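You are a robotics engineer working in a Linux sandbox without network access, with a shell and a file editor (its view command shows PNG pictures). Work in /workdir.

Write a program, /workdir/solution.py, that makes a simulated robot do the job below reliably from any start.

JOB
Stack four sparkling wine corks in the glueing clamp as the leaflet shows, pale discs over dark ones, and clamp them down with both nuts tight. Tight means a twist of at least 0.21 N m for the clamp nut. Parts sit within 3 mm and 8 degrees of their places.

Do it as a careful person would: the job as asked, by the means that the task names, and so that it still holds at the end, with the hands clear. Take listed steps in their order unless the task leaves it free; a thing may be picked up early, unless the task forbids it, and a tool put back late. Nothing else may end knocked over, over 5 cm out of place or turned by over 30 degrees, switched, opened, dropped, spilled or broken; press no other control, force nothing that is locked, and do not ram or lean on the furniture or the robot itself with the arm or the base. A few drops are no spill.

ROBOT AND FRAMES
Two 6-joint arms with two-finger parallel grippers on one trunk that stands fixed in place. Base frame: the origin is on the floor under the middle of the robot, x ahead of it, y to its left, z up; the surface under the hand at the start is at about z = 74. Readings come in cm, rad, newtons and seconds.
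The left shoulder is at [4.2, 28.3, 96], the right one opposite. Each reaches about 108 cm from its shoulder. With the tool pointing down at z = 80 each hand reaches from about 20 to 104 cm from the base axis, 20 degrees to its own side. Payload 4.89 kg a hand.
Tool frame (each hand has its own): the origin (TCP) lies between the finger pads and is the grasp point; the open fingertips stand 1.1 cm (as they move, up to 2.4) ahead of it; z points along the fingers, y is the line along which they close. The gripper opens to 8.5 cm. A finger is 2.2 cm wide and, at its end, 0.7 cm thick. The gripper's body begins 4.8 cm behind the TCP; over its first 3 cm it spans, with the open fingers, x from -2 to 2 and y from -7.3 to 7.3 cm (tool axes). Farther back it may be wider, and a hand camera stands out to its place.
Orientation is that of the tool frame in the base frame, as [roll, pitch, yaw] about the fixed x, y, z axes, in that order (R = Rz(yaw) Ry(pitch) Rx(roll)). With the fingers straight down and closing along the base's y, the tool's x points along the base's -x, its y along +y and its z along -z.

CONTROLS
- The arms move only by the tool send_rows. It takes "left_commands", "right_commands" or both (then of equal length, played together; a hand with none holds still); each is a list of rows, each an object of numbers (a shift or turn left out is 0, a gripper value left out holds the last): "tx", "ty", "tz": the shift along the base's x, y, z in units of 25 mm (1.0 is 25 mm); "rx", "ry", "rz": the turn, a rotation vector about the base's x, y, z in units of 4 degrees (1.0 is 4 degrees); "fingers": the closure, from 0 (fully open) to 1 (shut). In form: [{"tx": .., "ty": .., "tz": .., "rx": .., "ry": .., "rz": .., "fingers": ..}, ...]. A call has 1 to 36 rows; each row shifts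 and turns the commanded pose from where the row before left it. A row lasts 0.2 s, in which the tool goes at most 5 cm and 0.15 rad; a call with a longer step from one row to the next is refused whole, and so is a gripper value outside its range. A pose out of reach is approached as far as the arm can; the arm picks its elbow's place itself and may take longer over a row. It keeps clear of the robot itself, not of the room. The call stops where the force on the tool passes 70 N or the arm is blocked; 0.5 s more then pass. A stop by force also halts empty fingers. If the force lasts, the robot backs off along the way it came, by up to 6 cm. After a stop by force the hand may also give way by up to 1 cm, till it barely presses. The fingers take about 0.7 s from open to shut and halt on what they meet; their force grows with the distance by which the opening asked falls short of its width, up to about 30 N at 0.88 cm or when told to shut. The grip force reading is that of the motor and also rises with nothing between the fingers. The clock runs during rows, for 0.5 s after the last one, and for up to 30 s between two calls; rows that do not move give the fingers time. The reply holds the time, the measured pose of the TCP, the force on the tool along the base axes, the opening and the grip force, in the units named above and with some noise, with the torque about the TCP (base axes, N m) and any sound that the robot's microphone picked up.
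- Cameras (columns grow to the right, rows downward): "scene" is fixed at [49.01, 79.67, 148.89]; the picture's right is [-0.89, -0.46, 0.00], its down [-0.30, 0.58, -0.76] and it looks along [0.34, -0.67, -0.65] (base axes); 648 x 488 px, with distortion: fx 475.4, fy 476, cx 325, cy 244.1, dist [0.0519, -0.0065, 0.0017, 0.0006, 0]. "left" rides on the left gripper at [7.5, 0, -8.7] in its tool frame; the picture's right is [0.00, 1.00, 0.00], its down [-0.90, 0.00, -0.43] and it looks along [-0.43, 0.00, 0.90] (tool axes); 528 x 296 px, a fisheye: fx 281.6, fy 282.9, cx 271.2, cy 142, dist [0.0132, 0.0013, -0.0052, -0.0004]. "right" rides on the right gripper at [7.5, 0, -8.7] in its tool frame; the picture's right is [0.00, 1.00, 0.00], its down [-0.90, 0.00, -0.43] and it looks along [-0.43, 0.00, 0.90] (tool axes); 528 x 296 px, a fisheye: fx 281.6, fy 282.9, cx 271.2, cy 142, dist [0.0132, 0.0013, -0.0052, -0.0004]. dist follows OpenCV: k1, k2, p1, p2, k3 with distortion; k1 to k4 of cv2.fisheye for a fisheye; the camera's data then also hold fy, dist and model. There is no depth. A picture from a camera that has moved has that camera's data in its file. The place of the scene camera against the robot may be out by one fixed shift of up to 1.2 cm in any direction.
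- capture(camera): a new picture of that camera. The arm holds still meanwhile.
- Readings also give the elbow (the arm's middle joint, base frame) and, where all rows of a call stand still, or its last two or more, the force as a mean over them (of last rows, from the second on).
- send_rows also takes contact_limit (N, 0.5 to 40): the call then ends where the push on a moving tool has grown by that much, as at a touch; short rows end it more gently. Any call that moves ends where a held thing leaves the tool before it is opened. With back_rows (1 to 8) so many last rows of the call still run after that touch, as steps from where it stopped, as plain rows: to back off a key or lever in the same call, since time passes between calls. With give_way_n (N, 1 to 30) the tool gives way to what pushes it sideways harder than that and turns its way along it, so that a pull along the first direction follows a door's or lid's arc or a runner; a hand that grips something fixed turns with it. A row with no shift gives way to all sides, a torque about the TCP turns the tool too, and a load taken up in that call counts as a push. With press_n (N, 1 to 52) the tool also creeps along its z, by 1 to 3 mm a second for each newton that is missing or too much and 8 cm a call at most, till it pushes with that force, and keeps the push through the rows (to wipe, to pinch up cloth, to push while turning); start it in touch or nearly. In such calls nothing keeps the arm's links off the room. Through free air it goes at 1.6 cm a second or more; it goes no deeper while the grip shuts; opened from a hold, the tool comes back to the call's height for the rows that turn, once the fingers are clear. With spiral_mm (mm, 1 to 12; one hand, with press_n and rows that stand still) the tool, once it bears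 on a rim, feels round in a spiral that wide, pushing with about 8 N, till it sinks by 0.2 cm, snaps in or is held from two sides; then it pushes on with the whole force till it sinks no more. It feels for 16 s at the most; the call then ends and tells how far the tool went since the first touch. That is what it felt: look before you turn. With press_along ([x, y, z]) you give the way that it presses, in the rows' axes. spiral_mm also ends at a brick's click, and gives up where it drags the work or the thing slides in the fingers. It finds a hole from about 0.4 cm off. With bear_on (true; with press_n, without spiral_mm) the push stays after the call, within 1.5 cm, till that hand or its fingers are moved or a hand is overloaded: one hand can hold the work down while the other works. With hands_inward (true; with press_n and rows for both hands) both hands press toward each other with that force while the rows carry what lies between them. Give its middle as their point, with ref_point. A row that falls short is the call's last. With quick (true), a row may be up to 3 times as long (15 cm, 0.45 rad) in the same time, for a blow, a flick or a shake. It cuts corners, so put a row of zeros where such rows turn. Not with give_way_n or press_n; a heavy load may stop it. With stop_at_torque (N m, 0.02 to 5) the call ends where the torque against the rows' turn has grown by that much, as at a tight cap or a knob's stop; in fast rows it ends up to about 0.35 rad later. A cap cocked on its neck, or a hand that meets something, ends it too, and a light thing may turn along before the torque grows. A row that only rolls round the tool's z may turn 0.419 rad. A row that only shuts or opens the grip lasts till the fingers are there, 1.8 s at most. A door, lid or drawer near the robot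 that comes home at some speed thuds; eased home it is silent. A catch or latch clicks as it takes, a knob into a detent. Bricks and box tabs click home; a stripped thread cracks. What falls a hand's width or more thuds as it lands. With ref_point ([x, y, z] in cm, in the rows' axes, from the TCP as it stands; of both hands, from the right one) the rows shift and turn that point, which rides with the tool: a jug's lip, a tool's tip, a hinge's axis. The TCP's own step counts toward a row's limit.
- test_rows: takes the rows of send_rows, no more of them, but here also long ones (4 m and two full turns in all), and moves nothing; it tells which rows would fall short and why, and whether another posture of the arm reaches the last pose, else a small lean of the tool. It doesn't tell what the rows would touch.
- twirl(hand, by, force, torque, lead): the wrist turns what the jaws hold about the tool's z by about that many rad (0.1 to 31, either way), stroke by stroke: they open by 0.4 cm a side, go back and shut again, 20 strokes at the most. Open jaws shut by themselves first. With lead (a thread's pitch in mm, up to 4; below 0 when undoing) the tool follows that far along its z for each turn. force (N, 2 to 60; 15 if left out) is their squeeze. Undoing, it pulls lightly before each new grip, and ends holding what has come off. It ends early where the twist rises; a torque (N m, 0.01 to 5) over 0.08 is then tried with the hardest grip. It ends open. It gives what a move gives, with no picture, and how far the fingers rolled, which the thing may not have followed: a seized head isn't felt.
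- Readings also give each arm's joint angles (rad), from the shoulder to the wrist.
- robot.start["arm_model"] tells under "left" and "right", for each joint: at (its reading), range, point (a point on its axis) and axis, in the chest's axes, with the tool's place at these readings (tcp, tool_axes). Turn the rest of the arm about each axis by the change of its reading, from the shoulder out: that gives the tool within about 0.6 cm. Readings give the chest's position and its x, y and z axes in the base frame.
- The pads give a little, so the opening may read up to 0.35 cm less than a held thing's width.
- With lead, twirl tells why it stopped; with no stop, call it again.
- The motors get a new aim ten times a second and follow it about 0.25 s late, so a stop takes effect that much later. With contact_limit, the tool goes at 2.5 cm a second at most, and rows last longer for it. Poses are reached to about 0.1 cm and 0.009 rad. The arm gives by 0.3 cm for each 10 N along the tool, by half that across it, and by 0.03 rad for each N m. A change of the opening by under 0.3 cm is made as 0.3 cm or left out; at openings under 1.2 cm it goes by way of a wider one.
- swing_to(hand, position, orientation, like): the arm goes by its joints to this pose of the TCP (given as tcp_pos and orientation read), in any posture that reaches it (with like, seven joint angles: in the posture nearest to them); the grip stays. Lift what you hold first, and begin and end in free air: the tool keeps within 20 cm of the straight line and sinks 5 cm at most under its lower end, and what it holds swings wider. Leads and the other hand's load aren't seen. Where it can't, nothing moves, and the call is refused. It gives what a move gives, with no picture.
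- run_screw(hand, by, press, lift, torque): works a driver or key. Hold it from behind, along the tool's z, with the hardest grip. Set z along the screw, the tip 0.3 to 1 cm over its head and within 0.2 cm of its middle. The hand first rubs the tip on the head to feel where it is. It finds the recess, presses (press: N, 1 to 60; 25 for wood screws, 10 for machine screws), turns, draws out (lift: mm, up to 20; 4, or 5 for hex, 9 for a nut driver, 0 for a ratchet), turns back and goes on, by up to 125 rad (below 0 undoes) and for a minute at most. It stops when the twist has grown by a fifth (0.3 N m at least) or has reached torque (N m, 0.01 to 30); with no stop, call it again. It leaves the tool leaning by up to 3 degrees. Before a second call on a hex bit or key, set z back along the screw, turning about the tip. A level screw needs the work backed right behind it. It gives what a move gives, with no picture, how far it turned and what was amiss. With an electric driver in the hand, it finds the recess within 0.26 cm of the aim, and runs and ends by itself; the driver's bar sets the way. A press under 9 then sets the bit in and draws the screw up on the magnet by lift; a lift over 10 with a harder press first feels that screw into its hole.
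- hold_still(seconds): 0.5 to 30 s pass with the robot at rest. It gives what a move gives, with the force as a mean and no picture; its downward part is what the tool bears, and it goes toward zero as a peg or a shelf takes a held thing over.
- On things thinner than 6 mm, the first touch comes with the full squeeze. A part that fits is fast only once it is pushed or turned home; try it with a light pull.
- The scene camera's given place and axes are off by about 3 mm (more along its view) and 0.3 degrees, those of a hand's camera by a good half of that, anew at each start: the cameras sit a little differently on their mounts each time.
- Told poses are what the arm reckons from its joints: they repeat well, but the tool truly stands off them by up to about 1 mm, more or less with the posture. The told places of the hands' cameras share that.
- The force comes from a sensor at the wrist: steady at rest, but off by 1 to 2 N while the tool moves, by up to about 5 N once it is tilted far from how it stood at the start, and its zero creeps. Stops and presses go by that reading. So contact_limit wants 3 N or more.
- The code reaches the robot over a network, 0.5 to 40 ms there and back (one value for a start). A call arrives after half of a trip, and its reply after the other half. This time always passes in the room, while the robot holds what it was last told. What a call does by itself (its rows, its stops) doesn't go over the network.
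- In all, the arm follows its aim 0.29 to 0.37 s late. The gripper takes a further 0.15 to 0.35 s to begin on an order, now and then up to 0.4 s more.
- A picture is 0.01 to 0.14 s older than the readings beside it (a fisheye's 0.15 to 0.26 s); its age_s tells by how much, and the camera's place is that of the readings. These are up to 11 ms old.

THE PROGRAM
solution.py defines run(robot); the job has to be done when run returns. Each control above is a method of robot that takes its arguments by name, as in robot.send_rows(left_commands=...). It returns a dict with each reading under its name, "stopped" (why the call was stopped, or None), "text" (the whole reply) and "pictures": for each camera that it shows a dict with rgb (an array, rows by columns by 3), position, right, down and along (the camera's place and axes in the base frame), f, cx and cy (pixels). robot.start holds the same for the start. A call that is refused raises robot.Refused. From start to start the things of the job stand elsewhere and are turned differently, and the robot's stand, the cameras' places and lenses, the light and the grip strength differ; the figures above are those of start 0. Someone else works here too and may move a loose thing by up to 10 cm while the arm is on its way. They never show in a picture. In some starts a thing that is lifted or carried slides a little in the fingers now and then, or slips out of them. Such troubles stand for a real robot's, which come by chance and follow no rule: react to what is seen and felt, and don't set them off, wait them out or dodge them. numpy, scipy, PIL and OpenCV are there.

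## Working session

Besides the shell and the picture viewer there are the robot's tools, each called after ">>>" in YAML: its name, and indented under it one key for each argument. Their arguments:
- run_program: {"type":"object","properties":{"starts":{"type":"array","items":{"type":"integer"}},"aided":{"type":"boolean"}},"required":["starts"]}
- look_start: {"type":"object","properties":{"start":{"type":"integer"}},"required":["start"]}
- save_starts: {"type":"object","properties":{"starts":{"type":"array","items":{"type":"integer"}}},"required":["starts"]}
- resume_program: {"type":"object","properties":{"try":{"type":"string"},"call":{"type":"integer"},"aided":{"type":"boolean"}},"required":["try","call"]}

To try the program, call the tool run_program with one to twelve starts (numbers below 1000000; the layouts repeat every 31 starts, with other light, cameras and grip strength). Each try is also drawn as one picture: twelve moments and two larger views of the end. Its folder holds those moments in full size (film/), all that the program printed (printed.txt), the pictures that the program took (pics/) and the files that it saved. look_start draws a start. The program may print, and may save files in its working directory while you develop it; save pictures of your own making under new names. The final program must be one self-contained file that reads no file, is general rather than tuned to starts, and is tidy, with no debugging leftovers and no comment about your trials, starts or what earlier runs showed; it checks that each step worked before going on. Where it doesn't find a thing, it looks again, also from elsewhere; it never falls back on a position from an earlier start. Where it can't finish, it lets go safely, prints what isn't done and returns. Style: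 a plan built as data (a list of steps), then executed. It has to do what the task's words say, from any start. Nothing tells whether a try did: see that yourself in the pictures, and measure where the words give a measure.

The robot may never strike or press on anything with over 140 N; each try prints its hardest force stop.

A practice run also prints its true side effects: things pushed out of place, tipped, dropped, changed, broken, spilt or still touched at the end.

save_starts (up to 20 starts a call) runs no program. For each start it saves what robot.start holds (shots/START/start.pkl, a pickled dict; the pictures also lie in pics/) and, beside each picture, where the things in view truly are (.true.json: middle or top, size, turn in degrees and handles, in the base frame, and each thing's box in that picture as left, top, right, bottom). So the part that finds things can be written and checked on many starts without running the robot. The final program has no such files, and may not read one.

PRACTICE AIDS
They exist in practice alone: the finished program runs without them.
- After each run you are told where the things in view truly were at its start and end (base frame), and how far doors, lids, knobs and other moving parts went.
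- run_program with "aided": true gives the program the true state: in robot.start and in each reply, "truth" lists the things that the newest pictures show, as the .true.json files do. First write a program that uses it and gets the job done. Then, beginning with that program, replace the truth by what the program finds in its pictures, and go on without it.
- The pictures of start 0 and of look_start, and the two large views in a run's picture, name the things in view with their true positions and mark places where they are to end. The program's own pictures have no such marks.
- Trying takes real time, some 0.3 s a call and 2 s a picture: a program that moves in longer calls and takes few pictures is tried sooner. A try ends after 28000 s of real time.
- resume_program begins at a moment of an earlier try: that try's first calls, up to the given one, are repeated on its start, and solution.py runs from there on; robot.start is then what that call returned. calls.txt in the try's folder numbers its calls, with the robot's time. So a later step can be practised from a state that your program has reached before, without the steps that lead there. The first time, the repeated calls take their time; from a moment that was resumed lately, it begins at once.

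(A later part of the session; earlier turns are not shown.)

```bash
cd /workdir && ls -la . src dev tmp | head -120
```

```text
.:
total 96
drwxr-xr-x  9 agent agent  4096 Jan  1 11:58 .
drwxr-xr-x 22 root  root   4096 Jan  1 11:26 ..
drwxr-xr-x  2 agent agent  4096 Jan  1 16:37 dev
drwxr-xr-x  2 agent agent  4096 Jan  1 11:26 pics
drwxr-xr-x 48 agent agent  4096 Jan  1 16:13 runs
drwxr-xr-x 33 agent agent  4096 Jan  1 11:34 shots
-rw-r--r--  1 agent agent 50775 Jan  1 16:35 solution.py
drwxr-xr-x  2 agent agent  4096 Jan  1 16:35 src
drwxr-xr-x  3 agent agent  4096 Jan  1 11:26 start0
drwxr-xr-x  2 agent agent  4096 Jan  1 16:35 tmp

dev:
total 48
drwxr-xr-x 2 agent agent 4096 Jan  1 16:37 .
drwxr-xr-x 9 agent agent 4096 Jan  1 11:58 ..
-rwxr-xr-x 1 agent agent  173 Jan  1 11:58 build.sh
-rw-r--r-- 1 agent agent 2204 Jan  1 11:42 cam.py
-rw-r--r-- 1 agent agent 1354 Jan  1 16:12 data.py
-rw-r--r-- 1 agent agent 2854 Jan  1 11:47 mini.py
-rw-r--r-- 1 agent agent  805 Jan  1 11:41 mont.py
-rw-r--r-- 1 agent agent 2418 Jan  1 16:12 spy.py
-rw-r--r-- 1 agent agent 1323 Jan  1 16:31 tcal.py
-rw-r--r-- 1 agent agent 2637 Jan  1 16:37 tplan.py
-rw-r--r-- 1 agent agent 2067 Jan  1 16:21 tsurvey.py
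-rw-r--r-- 1 agent agent 2521 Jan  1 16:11 xlib.py

src:
total 76
drwxr-xr-x 2 agent agent  4096 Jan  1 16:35 .
drwxr-xr-x 9 agent agent  4096 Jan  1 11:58 ..
-rw-r--r-- 1 agent agent  6494 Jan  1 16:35 a_head.py
-rw-r--r-- 1 agent agent  3983 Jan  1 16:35 b_tool.py
-rw-r--r-- 1 agent agent  4100 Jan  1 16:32 c_view.py
-rw-r--r-- 1 agent agent  4787 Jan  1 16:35 d_fit.py
-rw-r--r-- 1 agent agent  9960 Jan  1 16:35 e_survey.py
-rw-r--r-- 1 agent agent  6075 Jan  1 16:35 f_reach.py
-rw-r--r-- 1 agent agent  4418 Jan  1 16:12 g_hand.py
-rw-r--r-- 1 agent agent 10958 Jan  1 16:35 h_plan.py

tmp:
total 82852
drwxr-xr-x 2 agent agent     4096 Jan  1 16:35 .
drwxr-xr-x 9 agent agent     4096 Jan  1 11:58 ..
-rw-r--r-- 1 agent agent  1349097 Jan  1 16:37 a.png
-rw-r--r-- 1 agent agent  1489659 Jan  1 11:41 b.png
-rw-r--r-- 1 agent agent  1197381 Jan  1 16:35 bench0.pkl
-rw-r--r-- 1 agent agent  1198119 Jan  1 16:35 bench1.pkl
-rw-r--r-- 1 agent agent  1197234 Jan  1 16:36 bench10.pkl
-rw-r--r-- 1 agent agent  1197684 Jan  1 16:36 bench11.pkl
-rw-r--r-- 1 agent agent  1197687 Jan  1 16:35 bench12.pkl
-rw-r--r-- 1 agent agent  1197981 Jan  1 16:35 bench14.pkl
-rw-r--r-- 1 agent agent  1198428 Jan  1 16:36 bench16.pkl
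-rw-r--r-- 1 agent agent  1198572 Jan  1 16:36 bench19.pkl
-rw-r--r-- 1 agent agent  1197231 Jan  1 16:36 bench2.pkl
-rw-r--r-- 1 agent agent  1198728 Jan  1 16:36 bench21.pkl
-rw-r--r-- 1 agent agent  1198275 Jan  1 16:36 bench23.pkl
-rw-r--r-- 1 agent agent  1199613 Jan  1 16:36 bench24.pkl
-rw-r--r-- 1 agent agent  1197396 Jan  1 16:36 bench26.pkl
-rw-r--r-- 1 agent agent  1197978 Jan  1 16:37 bench27.pkl
-rw-r--r-- 1 agent agent  1198128 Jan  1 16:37 bench28.pkl
-rw-r--r-- 1 agent agent  1197825 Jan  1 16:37 bench29.pkl
-rw-r--r-- 1 agent agent  1197084 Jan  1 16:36 bench3.pkl
-rw-r--r-- 1 agent agent  1198131 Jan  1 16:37 bench30.pkl
-rw-r--r-- 1 agent agent  1197531 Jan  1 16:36 bench4.pkl
-rw-r--r-- 1 agent agent  1197381 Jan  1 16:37 bench5.pkl
-rw-r--r-- 1 agent agent  1197675 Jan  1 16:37 bench6.pkl
-rw-r--r-- 1 agent agent  1197384 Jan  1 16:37 bench7.pkl
-rw-r--r-- 1 agent agent  1198411 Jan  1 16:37 bench8.pkl
-rw-r--r-- 1 agent agent  1197234 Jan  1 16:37 bench9.pkl
-rw-r--r-- 1 agent agent 33988511 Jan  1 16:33 cal.pkl
-rw-r--r-- 1 agent agent      165 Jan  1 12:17 common.py
-rw-r--r-- 1 agent agent     1541 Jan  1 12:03 e1.py
-rw-r--r-- 1 agent agent     1532 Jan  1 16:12 e10.py
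-rw-r--r-- 1 agent agent     3000 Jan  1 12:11 e2.py
-rw-r--r-- 1 agent agent     2750 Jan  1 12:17 e3.py
-rw-r--r-- 1 agent agent      473 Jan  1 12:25 e4.py
-rw-r--r-- 1 agent agent     1433 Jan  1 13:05 e5.py
-rw-r--r-- 1 agent agent     1476 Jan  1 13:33 e6.py
-rw-r--r-- 1 agent agent     1188 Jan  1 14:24 e7.py
-rw-r--r-- 1 agent agent     2700 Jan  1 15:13 e8.py
-rw-r--r-- 1 agent agent     2815 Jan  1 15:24 e9.py
-rw-r--r-- 1 agent agent  3776707 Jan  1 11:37 m.png
-rw-r--r-- 1 agent agent  2879289 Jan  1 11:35 m0.png
-rw-r--r-- 1 agent agent  2995572 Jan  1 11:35 m12.png
-rw-r--r-- 1 agent agent  2983338 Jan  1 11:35 m18.png
-rw-r--r-- 1 agent agent  2957701 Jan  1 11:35 m24.png
-rw-r--r-- 1 agent agent   487924 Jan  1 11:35 m30.png
-rw-r--r-- 1 agent agent  3038778 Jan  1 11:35 m6.png
-rw-r--r-- 1 agent agent     1221 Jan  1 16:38 o1.txt
-rw-r--r-- 1 agent agent     1934 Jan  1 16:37 o2.txt
-rw-r--r-- 1 agent agent      675 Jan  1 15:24 slips.py
-rw-r--r-- 1 agent agent     2668 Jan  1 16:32 t.py
```

```bash
cd /workdir && cat src/a_head.py src/b_tool.py src/c_view.py
```

```text
"""Stack four sparkling wine corks in the glueing clamp and clamp them down.

Lengths are in cm and angles in degrees, all in the robot's base frame.
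"""
import copy
import itertools
import math
from dataclasses import dataclass, field, replace
from functools import cached_property, lru_cache

import cv2
import numpy as np
from scipy import ndimage, optimize
from scipy.spatial.transform import Rotation

# ---------------------------------------------------------------- the things

TABLE = 74.0
UP = np.array([0.0, 0.0, 1.0])

# Length, width and height of the flat things.
SLAB_SIZE = {"base": (30.0, 8.0, 1.0), "bar": (29.2, 3.0, 1.2),
             "cork tray": (19.0, 18.0, 1.5), "disc tray": (23.2, 12.6, 0.8)}
CORK_TRAY_FLOOR = TABLE + 0.4
PEDESTAL_TOP = TABLE + 1.8

# The clamp: places along its base, and heights.
CAGES = (-8.4, -2.8, 2.8, 8.4)
STUDS = (-12.8, 12.8)
PIN_OFFSET = (1.56, 0.98)
PIN_TOP = TABLE + 7.2
STUD_TOP = TABLE + 11.0
SEAT = {"body": TABLE + 1.4, "dark disc": TABLE + 5.0, "pale disc": TABLE + 5.6, "pad": TABLE + 6.2,
        "bar": TABLE + 8.6, "nut": TABLE + 9.8}

# The round parts. A rim is a radius, a height and the way that its face looks.
RADIUS = 1.5
BOSS_RADIUS = 0.75
FLANGE = 0.6
HEIGHT = {"body": 3.6, "dark disc": 0.6, "pale disc": 0.6, "pad": 2.4, "nut": 1.4}
RIMS = {kind: [(RADIUS, height, 1), (RADIUS, 0.0, -1)] for kind, height in HEIGHT.items()}
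RIMS["pad"] = [(RADIUS, FLANGE, 1), (RADIUS, 0.0, -1), (BOSS_RADIUS, HEIGHT["pad"], 1)]
RIMS["nut"].append((0.43, HEIGHT["nut"], 1))


class Trouble(Exception):
    """A step that did not work out."""


def heading(degrees):
    """The level unit vector that points this way."""
    return np.array([math.cos(math.radians(degrees)), math.sin(math.radians(degrees))])


def bearing(vector):
    return math.degrees(math.atan2(vector[1], vector[0]))


def wrap(degrees, period=360.0):
    return (degrees + period / 2) % period - period / 2


def at_height(xy, z):
    xy = np.asarray(xy, float)
    return np.concatenate([xy, np.broadcast_to(z, xy.shape[:-1])[..., None]], -1)


def distance(a, b):
    return float(np.linalg.norm(np.asarray(a)[:2] - np.asarray(b)[:2]))


def unit(vectors):
    return vectors / (np.linalg.norm(vectors, axis=-1, keepdims=True) + 1e-12)


def circle(radius, count):
    angle = np.arange(count) * 2 * math.pi / count
    return radius * np.stack([np.cos(angle), np.sin(angle)], -1)


def square(half, step):
    """The points of a square grid round the origin."""
    line = step * np.arange(-round(half / step), round(half / step) + 1)
    return np.stack(np.meshgrid(line, line, indexing="ij"), -1)


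def box_points(boxes, spacing):
    """Points that fill these boxes (each given by its x, y and z ranges), their faces included."""
    grids = [np.meshgrid(*(np.linspace(low, high, 1 + math.ceil((high - low) / spacing)) for low, high in box))
             for box in boxes]
    return np.concatenate([np.stack(grid, -1).reshape(-1, 3) for grid in grids])


@dataclass(eq=False)
class Slab:
    """A rectangular thing that lies flat."""
    kind: str
    xy: np.ndarray
    yaw: float
    foot: float = TABLE

    @property
    def size(self):
        return SLAB_SIZE[self.kind]

    @property
    def top(self):
        return self.foot + self.size[2]

    def point(self, along, across=0.0):
        along, across = np.asarray(along)[..., None], np.asarray(across)[..., None]
        return self.xy + along * heading(self.yaw) + across * heading(self.yaw + 90)

    def local(self, xy):
        offset = np.asarray(xy) - self.xy
        return offset @ heading(self.yaw), offset @ heading(self.yaw + 90)

    def outside(self, xy):
        """How far these points lie outside the outline; below zero within it."""
        along, across = self.local(xy)
        return np.maximum(np.abs(along) - self.size[0] / 2, np.abs(across) - self.size[1] / 2)

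    def moved(self, change):
        return replace(self, xy=self.xy + change[:2], yaw=self.yaw + change[2])

    def body(self):
        """Points all over its faces."""
        local = box_points([[(-size / 2, size / 2) for size in self.size]], 0.6)
        return at_height(self.point(local[:, 0], local[:, 1]), local[:, 2] + (self.foot + self.top) / 2)

    def edges(self, eye):
        """Points on the outline as it is seen from there, and the edge's direction at each."""
        points, directions = [], []
        for side in range(4):
            out, run = heading(self.yaw + 90 * side), heading(self.yaw + 90 * side + 90)
            middle, half = self.xy + out * self.size[side % 2] / 2, self.size[1 - side % 2] / 2 - 0.4
            line = middle + np.linspace(-half, half, 36 if side % 2 else 16)[:, None] * run
            points.append(at_height(line, self.foot if (eye[:2] - middle) @ out > 0 else self.top))
            directions.append(np.broadcast_to(at_height(run, 0.0), points[-1].shape))
        return np.concatenate(points), np.concatenate(directions)


@dataclass(eq=False)
class Part:
    """A round part: the middle of its lower face, and its axis."""
    kind: str
    p: np.ndarray
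    axis: np.ndarray = field(default_factory=UP.copy)

    @property
    def xy(self):
        return self.p[:2]

    @property
    def foot(self):
        return self.p[2]

    @property
    def top(self):
        return self.foot + HEIGHT[self.kind]

    def moved(self, change):
        return replace(self, p=self.p + at_height(change[:2], 0.0))

    def spokes(self, count):
        """Unit vectors all round its axis."""
        first = unit(np.cross(self.axis, [0.6, 0.8, 0.01]))
        return circle(1.0, count) @ np.array([first, np.cross(self.axis, first)])

    def body(self):
        """Points round its rims."""
        return np.concatenate([self.p + height * self.axis + radius * self.spokes(16)
                               for radius, height, _ in RIMS[self.kind]])

    def edges(self, eye):
        """Points on the rims that can be seen from there, and the rim's direction at each."""
        points, directions = [], []
        for radius, height, face in RIMS[self.kind]:
            out = self.spokes(round(32 * radius))
            middle = self.p + height * self.axis
            sight = unit(eye - middle)
            shown = out[(face * self.axis @ sight > 0) | (out @ sight > 0.1)]
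            points.append(middle + radius * shown)
            directions.append(np.cross(self.axis, shown))
        return np.concatenate(points), np.concatenate(directions)


# ---------------------------------------------------------------- the hand

TOOL_LENGTH = 24.2
CAMERA_PLACE = np.array([7.5, 0.0, -8.7])
CAMERA_SIGHT = np.array([-0.43, 0.0, 0.9])
FULL_OPENING = 8.5


@dataclass(eq=False)
class Pose:
    """A place of the TCP. The tool leans about its closing axis, its tips toward yaw."""
    p: np.ndarray
    yaw: float = 0.0
    lean: float = 0.0

    @cached_property
    def axes(self):
        (x, y), (cosine, sine) = heading(self.yaw), heading(self.lean)
        return np.array([[-x * cosine, -y, x * sine], [-y * cosine, x, y * sine], [-sine, 0.0, -cosine]])

    @property
    def wrist(self):
        return self.p - TOOL_LENGTH * self.axes[:, 2]

    def shifted(self, xy=(0.0, 0.0), z=0.0):
        return replace(self, p=self.p + at_height(xy, z))

    def at(self, z):
        return replace(self, p=at_height(self.p[:2], z))

    def toward(self, other, share):
        """A pose on the way to the other, on which the wrist goes straight as seen from above."""
        pose = Pose(self.p + share * (other.p - self.p), self.yaw + share * (other.yaw - self.yaw),
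                    self.lean + share * (other.lean - self.lean))
        return pose.shifted((self.wrist + share * (other.wrist - self.wrist) - pose.wrist)[:2])

    def way_to(self, other, step):
        """The poses up to the other one, at most so far and 7.5 degrees apart."""
        turn = math.hypot(other.yaw - self.yaw, other.lean - self.lean)
        for count in itertools.count(max(1, math.ceil(turn / 7.5))):
            way = [self.toward(other, i / count) for i in range(count + 1)]
            if np.linalg.norm(np.diff([pose.p for pose in way], axis=0), axis=1).max() <= step:
                return way[1:]


def tip_length(opening):
    """How far the fingertips stand ahead of the TCP; they swing on links."""
    link = 5.715
    return 2.4 - link + math.sqrt(link ** 2 - (opening / 2 - 0.6) ** 2)


def hand_boxes(opening):
    """The gripper with its cameras as boxes (x, y and z ranges) in the tool frame."""
    tip, half = tip_length(opening), opening / 2
    boxes = [((-2.0, 2.0), (-3.8, 3.8), (-10.0, -4.8)), ((-3.8, 3.8), (-4.2, 4.2), (-20.0, -10.0)),
             ((-5.7, -3.0), (-2.2, 2.2), (-12.0, -8.3)), ((3.8, 9.8), (-1.8, 1.8), (-12.0, -8.3))]
    for side in (-1, 1):
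        for x, y, z in (((-1.1, 1.1), (half, half + 0.75), (tip - 1.0, tip)),
                        ((-1.1, 1.1), (half, half + 1.1), (tip - 4.2, tip - 1.0)),
                        ((-2.0, 2.0), (max(half - 1.0, 1.0), half + 3.2), (-5.0, tip - 4.2)),
                        ((-1.5, 1.5), (3.0, 7.3), (-8.0, -4.8))):
            boxes.append((x, tuple(sorted((side * y[0], side * y[1]))), z))
    return boxes


@lru_cache
def hand_points(opening):
    return box_points(hand_boxes(opening), 0.9)


# For each kind: the width that is gripped, and above the foot the height of the grip and of the fingertips.
GRIP = {"body": (3.0, 2.6, 1.4), "dark disc": (3.0, 0.3, -0.7), "pale disc": (3.0, 0.3, -0.7),
        "pad": (1.5, 2.0, 0.95), "nut": (3.0, 1.1, 0.2), "bar": (3.0, 0.95, 0.2)}
GRIP_PLAY = 1.1


def aimed(point, gap, yaw, lean):
    """The pose in which the hand's camera looks straight at this point from so far."""
    return Pose(point - Pose(point, yaw, lean).axes @ (CAMERA_PLACE + gap * CAMERA_SIGHT), yaw, lean)


def pinch(point, lowest, width, yaw, lean):
    """The pose that has this point between the fingers, with the fingertips down to that height."""
    cosine, sine = heading(abs(lean))
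    depth = (point[2] - lowest - 1.1 * sine) / cosine
    return Pose(point + (depth - tip_length(width)) * Pose(point, yaw, lean).axes[:, 2], yaw, lean)


def grasp(thing, yaw, lean, floor=-np.inf):
    """The pose in which the fingers hold this thing, their tips clear of the floor."""
    width, height, tips = GRIP[thing.kind]
    return pinch(at_height(thing.xy, thing.foot + height), max(thing.foot + tips, floor + 0.1), width, yaw, lean)

# ---------------------------------------------------------------- pictures

TABLE_TINT = np.array([0.85, 0.99, 1.16])


class View:
    """A picture from a hand's fisheye camera. The mount error (shift, turn) is in the camera's axes."""

    def __init__(self, picture, in_the_way, mount_error):
        self.picture = picture
        self.focus = np.array([picture["f"], picture["fy"]])
        self.centre = np.array([picture["cx"], picture["cy"]]) - 0.5
        left, _, right = np.linalg.svd([picture["right"], picture["down"], picture["along"]])
        self.told_axes = left @ right
        self.mount(mount_error)
        self.rgb = self.balanced(np.asarray(picture["rgb"], np.float32))
        tone = cv2.GaussianBlur(np.sqrt(self.rgb + 10.0), (0, 0), 0.8)
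        self.slopes = [cv2.Sobel(tone, cv2.CV_32F, 1 - i, i, scale=1 / 8) for i in (0, 1)]
        self.clear = self.past(in_the_way)

    def mount(self, error):
        self.origin = np.asarray(self.picture["position"], float) + error[:3] @ self.told_axes
        self.axes = Rotation.from_rotvec(error[3:]).as_matrix() @ self.told_axes

    @staticmethod
    def balanced(rgb):
        """Takes the colour cast out, going by the blue table; what is overexposed stays white."""
        pixels = rgb[::4, ::4].reshape(-1, 3)
        table = pixels[(pixels[:, 2] > 1.15 * pixels[:, 0]) & (pixels[:, 2] > 90) & (pixels[:, 2] < 245)]
        if len(table) < 200:
            return rgb
        gain = np.sqrt(TABLE_TINT / np.median(table / table.mean(1, keepdims=True), 0))
        return np.minimum(rgb * np.float32(gain / gain.min()), 255.0)

    def past(self, bodies):
        """The pixels that look past these bodies, each given by points."""
        clear = np.zeros(self.rgb.shape[:2], np.uint8)
        clear[2:-2, 2:-2] = 1
        for points in bodies:
            cv2.fillConvexPoly(clear, cv2.convexHull(np.round(self.project(points)).astype(np.int32)), 0)
        return cv2.erode(clear, np.ones((9, 9), np.uint8), borderValue=1).astype(np.float32)

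    def project(self, points):
        local = (np.asarray(points, float) - self.origin) @ self.axes.T
        k1, k2, k3, k4 = self.picture["dist"]
        radius = np.hypot(local[..., 0], local[..., 1]) + 1e-9
        angle = np.arctan2(radius, local[..., 2])
        squared = angle * angle
        bent = angle * (1.0 + squared * (k1 + squared * (k2 + squared * (k3 + squared * k4))))
        return local[..., :2] * (bent / radius)[..., None] * self.focus + self.centre

    @staticmethod
    def read(image, pixels):
        grid = np.clip(pixels, -100, 2000).astype(np.float32).reshape(len(pixels), -1, 2)
        values = cv2.remap(image, grid, None, cv2.INTER_LINEAR)
        return values.reshape(pixels.shape[:-1] + image.shape[2:])

    def colours(self, points):
        """The colours at these points, and whether the camera has a clear sight of them."""
        pixels = self.project(points)
        return self.read(self.rgb, pixels), self.read(self.clear, pixels) > 0.99

    def detail(self, points):
        """Pixels to a square cm of a level surface at these points."""
        offset = self.origin - points
        return self.focus[0] ** 2 * np.abs(offset[..., 2]) / np.linalg.norm(offset, axis=-1) ** 3

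    def normals(self, points, directions):
        """The directions across these edges in the picture; outward where they run anticlockwise."""
        run = unit(self.project(points + 0.05 * directions) - self.project(points))
        return np.stack([-run[..., 1], run[..., 0]], -1)

    def slope(self, pixels, normals):
        """How fast the colour changes at these pixels along the normals."""
        return sum(self.read(self.slopes[i], pixels) * normals[..., i, None] for i in (0, 1))


def tints(colour):
    """Warmth (red over blue), greenness and brightness of colours."""
    red, green, blue = np.moveaxis(colour, -1, 0)
    total = red + green + blue + 20.0
    return (red - blue) / total, (2 * green - red - blue) / total, total / 3


def ramp(value, low, high):
    return np.clip((value - low) / (high - low), 0.0, 1.0)
```

```bash
cd /workdir && cat src/d_fit.py src/e_survey.py
```

```text
# ---------------------------------------------------------------- fitting shapes to edges

# The change of colour from a thing to the table round it: at its upper edges, and at its foot.
CONTRAST = {"base": ([0.0, -1.0, 1.0], [0.3, 0.6, 0.1]), "bar": ([-0.7, 0.0, 0.7], [-0.7, 0.0, 0.7])}


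def support(view, thing, shifts):
    """For each shift of the thing, how well its edges show in the picture, from 0 to 1."""
    points, directions = thing.edges(view.origin)
    normals = view.normals(points, directions)
    pixels = view.project(points + at_height(shifts, 0.0)[:, None])
    across = np.linalg.norm(view.slope(pixels, normals), axis=-1)
    along = np.linalg.norm(view.slope(pixels, normals[:, ::-1] * [1, -1]), axis=-1)
    strength = np.maximum(across - 1.5 * along, 0.0)
    clear = view.read(view.clear, pixels) > 0.99
    return (clear * strength / (strength + 0.15)).sum(1) / np.maximum(clear.sum(1), 0.7 * len(points))


def trace(view, thing, reach):
    """Finds the thing's edges within so many pixels: their pixels, normals and weights."""
    points, directions = thing.edges(view.origin)
    normals = view.normals(points, directions)
    steps = np.arange(-reach, reach + 0.1, 0.25)
    pixels = view.project(points)[:, None] + steps[:, None] * normals[:, None]
    slope = view.slope(pixels, normals[:, None])
    if thing.kind in CONTRAST:
        strength = (slope * np.where(points[:, None, 2:] > thing.foot, *CONTRAST[thing.kind])).sum(-1)
    else:
        strength = np.linalg.norm(slope, axis=-1)
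    best, rows = strength.argmax(1), np.arange(len(points))
    peak = strength[rows, best]
    crest = np.maximum(strength - 0.7 * peak[:, None], 0.0) * (np.abs(steps - steps[best, None]) <= 1.5)
    found = (crest[..., None] * pixels).sum(1) / (crest.sum(1)[:, None] + 1e-9)
    clear = view.read(view.clear, pixels).min(1) > 0.99
    weights = ramp(peak, 0.06, 0.25) * clear * (best > 0) * (best < len(steps) - 1)
    return points, found, normals, weights, clear


def gaps(view, thing, traced, change):
    """How many pixels the traced edges lie off those of the thing, were it shifted and turned so."""
    points, found, normals = traced[:3]
    offset, (cosine, sine) = points[:, :2] - thing.xy, heading(change[2])
    moved = at_height(thing.xy + change[:2] + offset @ [[cosine, sine], [-sine, cosine]], points[:, 2])
    return ((view.project(moved) - found) * normals).sum(-1)


def adjust(views, things, reaches, mount_error=None):
    """Moves the things onto their edges in the views, and with a mount error to begin with, fits that too.

    Returns the things, the share of their visible edges that agree, and the mount error.
    """
    count = len(things)
    spread = np.concatenate([np.tile([3.0, 3.0, 10.0], count), [0.5], [0.15] * 3, [0.003] * 3])
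    extra = [0.0] if mount_error is None else [0.0, *mount_error]
    for reach in reaches:
        traces = [(view, i, trace(view, things[i], reach)) for view in views for i in range(count)]

        def misfits(change):
            for view in views if mount_error is not None else ():
                view.mount(change[-6:])
            return [gaps(view, things[i], traced, change[3 * i:3 * i + 3]) + change[3 * count]
                    for view, i, traced in traces]

        weights, clear = (np.concatenate([traced[i] for _, _, traced in traces]) for i in (3, 4))
        change = optimize.least_squares(
            lambda x: np.concatenate([np.concatenate(misfits(x)) * weights, 0.3 * x / spread[:len(x)]]),
            np.concatenate([np.zeros(3 * count), extra]), loss="soft_l1", f_scale=0.4, x_scale="jac",
            ftol=1e-4, max_nfev=20).x
        share = ((np.abs(np.concatenate(misfits(change))) < 1.0) & (weights > 0.3)).sum() / max(clear.sum(), 20)
        things = [thing.moved(change[3 * i:3 * i + 3]) for i, thing in enumerate(things)]
        extra = change[3 * count:]
    return things, share, extra[1:]


def fit(views, thing, reaches):
    """The thing moved onto its edges in the views, and the share of them that agree."""
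    things, share, _ = adjust(views, [thing], reaches)
    return things[0], share


def search(views, part, within):
    """The best place for the part within so far of where it is thought to be, and its support."""
    shifts = square(within, 0.125)
    scores, weight = np.zeros(shifts.shape[:2]), 1e-9
    for view in views:
        score = support(view, part, shifts.reshape(-1, 2)).reshape(scores.shape)
        if len(views) > 1:
            score = 0.2 * score + 0.8 * ndimage.maximum_filter(score, 3)
        scores, weight = scores + view.detail(part.p) * score, weight + view.detail(part.p)
    best = np.unravel_index(scores.argmax(), scores.shape)
    return part.moved(shifts[best]), float(scores[best] / weight)


# ---------------------------------------------------------------- the table from above

CELL = 0.25
CORNER = np.array([52.0, -62.0])
GRID = CORNER + CELL * np.stack(np.meshgrid(np.arange(273), np.arange(545), indexing="ij"), -1)
FAR_ROWS = slice(-24, None)
TALL = TABLE + 60.0
LEAFLET_SLOPE = 4.0
COUNT = {"body": 4, "dark disc": 4, "pale disc": 4, "pad": 4, "nut": 2}

# For each kind's upper face, the bounds of its warmth, its greenness and the one less the other.
TINT_BOUNDS = {"body": ((0.06, 0.4), (-0.08, 0.09), (0.05, 0.4)),
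               "dark disc": ((0.11, 0.4), (-0.1, 0.03), (0.2, 0.5)),
               "pale disc": ((0.01, 0.22), (-0.02, 0.07), (-0.02, 0.15)),
               "pad": ((-0.08, 0.14), (-0.1, 0.03), (-0.08, 0.22)),
               "nut": ((0.08, 0.7), (0.05, 0.3), (0.0, 0.5))}


def cells(xy):
    """The indices of the grid's cells nearest to these points."""
    index = np.rint((np.asarray(xy)[..., :2] - CORNER) / CELL).astype(int)
    return np.clip(index[..., 0], 0, GRID.shape[0] - 1), np.clip(index[..., 1], 0, GRID.shape[1] - 1)


def round_kernel(radius):
    return (np.linalg.norm(square(radius, CELL), axis=-1) <= radius + 1e-6).astype(np.uint8)


def chart(views, heights):
    """The colours of the grid's cells at these heights, from the views that show them best."""
    points = at_height(GRID, heights)
    total, weight = 0.0, 0.0
    for view in views:
        colour, clear = view.colours(points)
        share = clear * view.detail(points) ** 2 * (1.05 - ramp(colour.max(-1), 235.0, 254.0))
        total, weight = total + colour * share[..., None], weight + share
    return ((total + 1.0) / (weight + 0.01)[..., None]).astype(np.float32)


def match_slab(kind, likeness, bare):
    """The slab that covers the most of its colour and has the most bare table round it."""
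    patch = square(17.0, 2 * CELL)
    best = (-1.0, None)
    for yaw in range(0, 180, 4):
        outside = Slab(kind, np.zeros(2), yaw).outside(patch)
        score = sum(cv2.filter2D(np.float32(image[::2, ::2]), -1, np.float32(mask / mask.sum()),
                                 borderType=cv2.BORDER_CONSTANT)
                    for image, mask in ((likeness, outside < 0), (bare, np.abs(outside - 1.0) < 0.7))) - 1.0
        place = np.unravel_index(score.argmax(), score.shape)
        best = max(best, (score[place], Slab(kind, GRID[::2, ::2][place], yaw)), key=lambda pair: pair[0])
    return best[1] if best[0] > 0.35 else None


def tint_match(views, part):
    """How well the colour of the part's upper face suits its kind, from 0 to 1.

    Glints only make it paler, so the view that shows it warmest counts.
    """
    face = part.p + at_height(circle(0.95, 16), RIMS[part.kind][0][1])
    warmth, green, _ = max(tuple(np.median(tints(view.colours(face)[0]), axis=1)) for view in views)
    bounded = zip((warmth, green, warmth - green), TINT_BOUNDS[part.kind])
    return max(1.0 - sum(max(low - value, value - high, 0.0) for value, (low, high) in bounded) / 0.08, 0.0)


def best_views(views, point, count):
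    """The views that show the surroundings of this point best."""
    clear = [view for view in views if view.colours(point + at_height(circle(1.6, 8), 0.0))[1].mean() > 0.7]
    return sorted(clear, key=lambda view: -view.detail(point))[:count]


def blobs(colour):
    """The cells where a patch of a part's size stands out from its surroundings, the clearest first."""
    warmth, green, bright = tints(colour)
    features = np.dstack([warmth, green, 0.25 * np.log(bright)]).astype(np.float32)
    radius = np.linalg.norm(square(2.5, CELL), axis=-1)
    inner, ring = radius < 1.3, (radius > 1.8) & (radius < 2.5)
    contrast = cv2.filter2D(features, -1, np.float32(inner / inner.sum() - ring / ring.sum()))
    strength = np.linalg.norm(contrast, axis=-1)
    peaks = (strength > 0.025) & (strength == cv2.dilate(strength, round_kernel(1.5)))
    return GRID[peaks][np.argsort(-strength[peaks])]


class Bench:
    """What is known of the table and the things on it."""

    def __init__(self):
        self.slabs = {}
        self.parts = []
        self.stacks = [[] for _ in CAGES]
        self.bar_on = False
        self.nuts_on = []
        self.rim = np.array([[60.0, -50.0], [98.0, 66.0]])
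        self.fixed = np.where((GRID[..., 0] > 98.0) | (GRID[..., 1] < -50.0), TALL, STUD_TOP)

    @property
    def base(self):
        return self.slabs["base"]

    def wanted(self, kind):
        """How many parts of this kind are not in the clamp yet."""
        return COUNT[kind] - (len(self.nuts_on) if kind == "nut" else sum(kind in stack for stack in self.stacks))

    def pedestals(self):
        if "disc tray" not in self.slabs:
            return np.zeros((0, 2))
        return self.slabs["disc tray"].point(np.repeat(CAGES, 2), np.tile([-3.2, 3.2], 4))

    def floor(self, kind, xy):
        """The height that a part of this kind stands on at these points."""
        floor = np.full(np.shape(xy)[:-1], TABLE)
        for slab in self.slabs.values():
            if slab.foot == TABLE:
                floor[slab.outside(xy) < -0.5] = CORK_TRAY_FLOOR if slab.kind == "cork tray" else slab.top
        for pedestal in self.pedestals() if "disc" in kind else ():
            floor[np.linalg.norm(xy - pedestal, axis=-1) < 1.3] = PEDESTAL_TOP
        return floor

    def survey(self, views):
        """Finds the table's edges and all things on it in these views."""
        warmth, green, _ = tints(chart(views, TABLE + 0.8))
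        blue = warmth < -0.04
        green -= np.median(green[blue])
        bare = ramp(warmth / np.median(warmth[blue]), 0.2, 0.5) * (1.0 - ramp(green, 0.04, 0.08))
        self.find_slabs(views, warmth, green, bare)
        self.find_fixtures(bare > 0.5)
        self.find_parts(views)

    def find_slabs(self, views, warmth, green, bare):
        likeness = {"base": ramp(green, 0.03, 0.08) * (1.0 - ramp(warmth, 0.14, 0.22)),
                    "cork tray": ramp(warmth, 0.1, 0.2) * ramp(green, 0.06, 0.12),
                    "bar": ramp(warmth, 0.0, 0.08) * (1.0 - ramp(green, 0.1, 0.16)),
                    "disc tray": (1.0 - bare) * (1.0 - ramp(green, 0.02, 0.06))}
        self.slabs = {}
        for kind in likeness:
            slab = None if kind == "bar" and self.bar_on else match_slab(kind, likeness[kind], bare)
            if slab:
                self.slabs[kind] = fit(best_views(views, at_height(slab.xy, TABLE), 3), slab, (6, 3, 2))[0]

    def find_fixtures(self, bare):
        """The table's edges, the rack beyond its right one and the tall things at its back."""
        for slab in self.slabs.values():
            bare = bare | (slab.outside(GRID) < 1.0)
        within = [np.flatnonzero(bare[part].mean(axis) > 0.6)[[0, -1]]
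                  for part, axis in ((np.s_[:, 80:-80], 1), (np.s_[60:160], 0))]
        self.rim = CORNER + CELL * np.array(within).T
        on_table = ((GRID > self.rim[0] + 1.0) & (GRID < [np.inf, self.rim[1, 1] - 1.0])).all(-1)
        covered = cv2.morphologyEx(np.uint8(~bare & on_table), cv2.MORPH_CLOSE, round_kernel(0.75))
        bulky = cv2.morphologyEx(covered, cv2.MORPH_OPEN, round_kernel(2.5))
        labels = ndimage.label(bulky)[0]
        tall = np.isin(labels, labels[FAR_ROWS]) & (labels > 0)
        depth = CELL * np.maximum.accumulate(cv2.dilate(np.uint8(tall), round_kernel(0.5)), axis=0).cumsum(0)
        self.fixed = np.where(GRID[..., 1] < self.rim[0, 1] - 0.5, TALL, TABLE + LEAFLET_SLOPE * depth)

    def may_lie(self, xy):
        """Whether a loose part could be at this point."""
        in_cage = "base" in self.slabs and min(distance(xy, cage) for cage in self.base.point(CAGES)) < 2.5
        on_table = self.rim[0, 0] < xy[0] and xy[1] < self.rim[1, 1] and self.fixed[cells(xy)] == TABLE
        return on_table and not in_cage

    def expects(self, part):
        """Whether such a part was there before, or belongs on what it stands on."""
        home = {"body": CORK_TRAY_FLOOR, "dark disc": PEDESTAL_TOP, "pale disc": PEDESTAL_TOP}.get(part.kind, TABLE)
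        same = [known.kind == part.kind for known in self.parts if distance(known.xy, part.xy) < 1.0]
        return any(same) if same else part.foot == home

    def candidates(self, views, kind):
        """All that looks like an upright part of this kind, each with its merit."""
        floor = self.floor(kind, GRID)
        for xy in filter(self.may_lie, blobs(chart(views, floor + RIMS[kind][0][1]))):
            part = Part(kind, at_height(xy, floor[cells(xy)]))
            near = best_views(views, part.p, 3)
            if near and tint_match(near, part):
                part, sureness = search(near, part, 1.75)
                sureness *= tint_match(near, part)
                if sureness > 0.4 and self.may_lie(part.xy):
                    yield sureness + 0.25 * self.expects(part), part

    def find_parts(self, views):
        """Gives each part that is not in the clamp a place of its own, with the greatest merit in all."""
        found = [pair for kind in filter(self.wanted, COUNT) for pair in self.candidates(views, kind)]
        places = []
        for merit, part in sorted(found, key=lambda pair: -pair[0]):
            same = next((place for place in places if distance(part.xy, place[0][1].xy) < 2.5), None)
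            places.append([(merit, part)]) if same is None else same.append((merit, part))
        offers = [[next((pair for pair in place if pair[1].kind == kind), (0.0, None)) for place in places]
                  for kind in COUNT for _ in range(self.wanted(kind))]
        merits = np.array([[merit for merit, _ in row] for row in offers], ndmin=2)
        chosen = zip(*optimize.linear_sum_assignment(merits, maximize=True))
        self.parts = [offers[row][column][1] for row, column in chosen if merits[row, column]]
        self.debug = found

    def loose(self, kind):
        return [part for part in self.parts if part.kind == kind]
```

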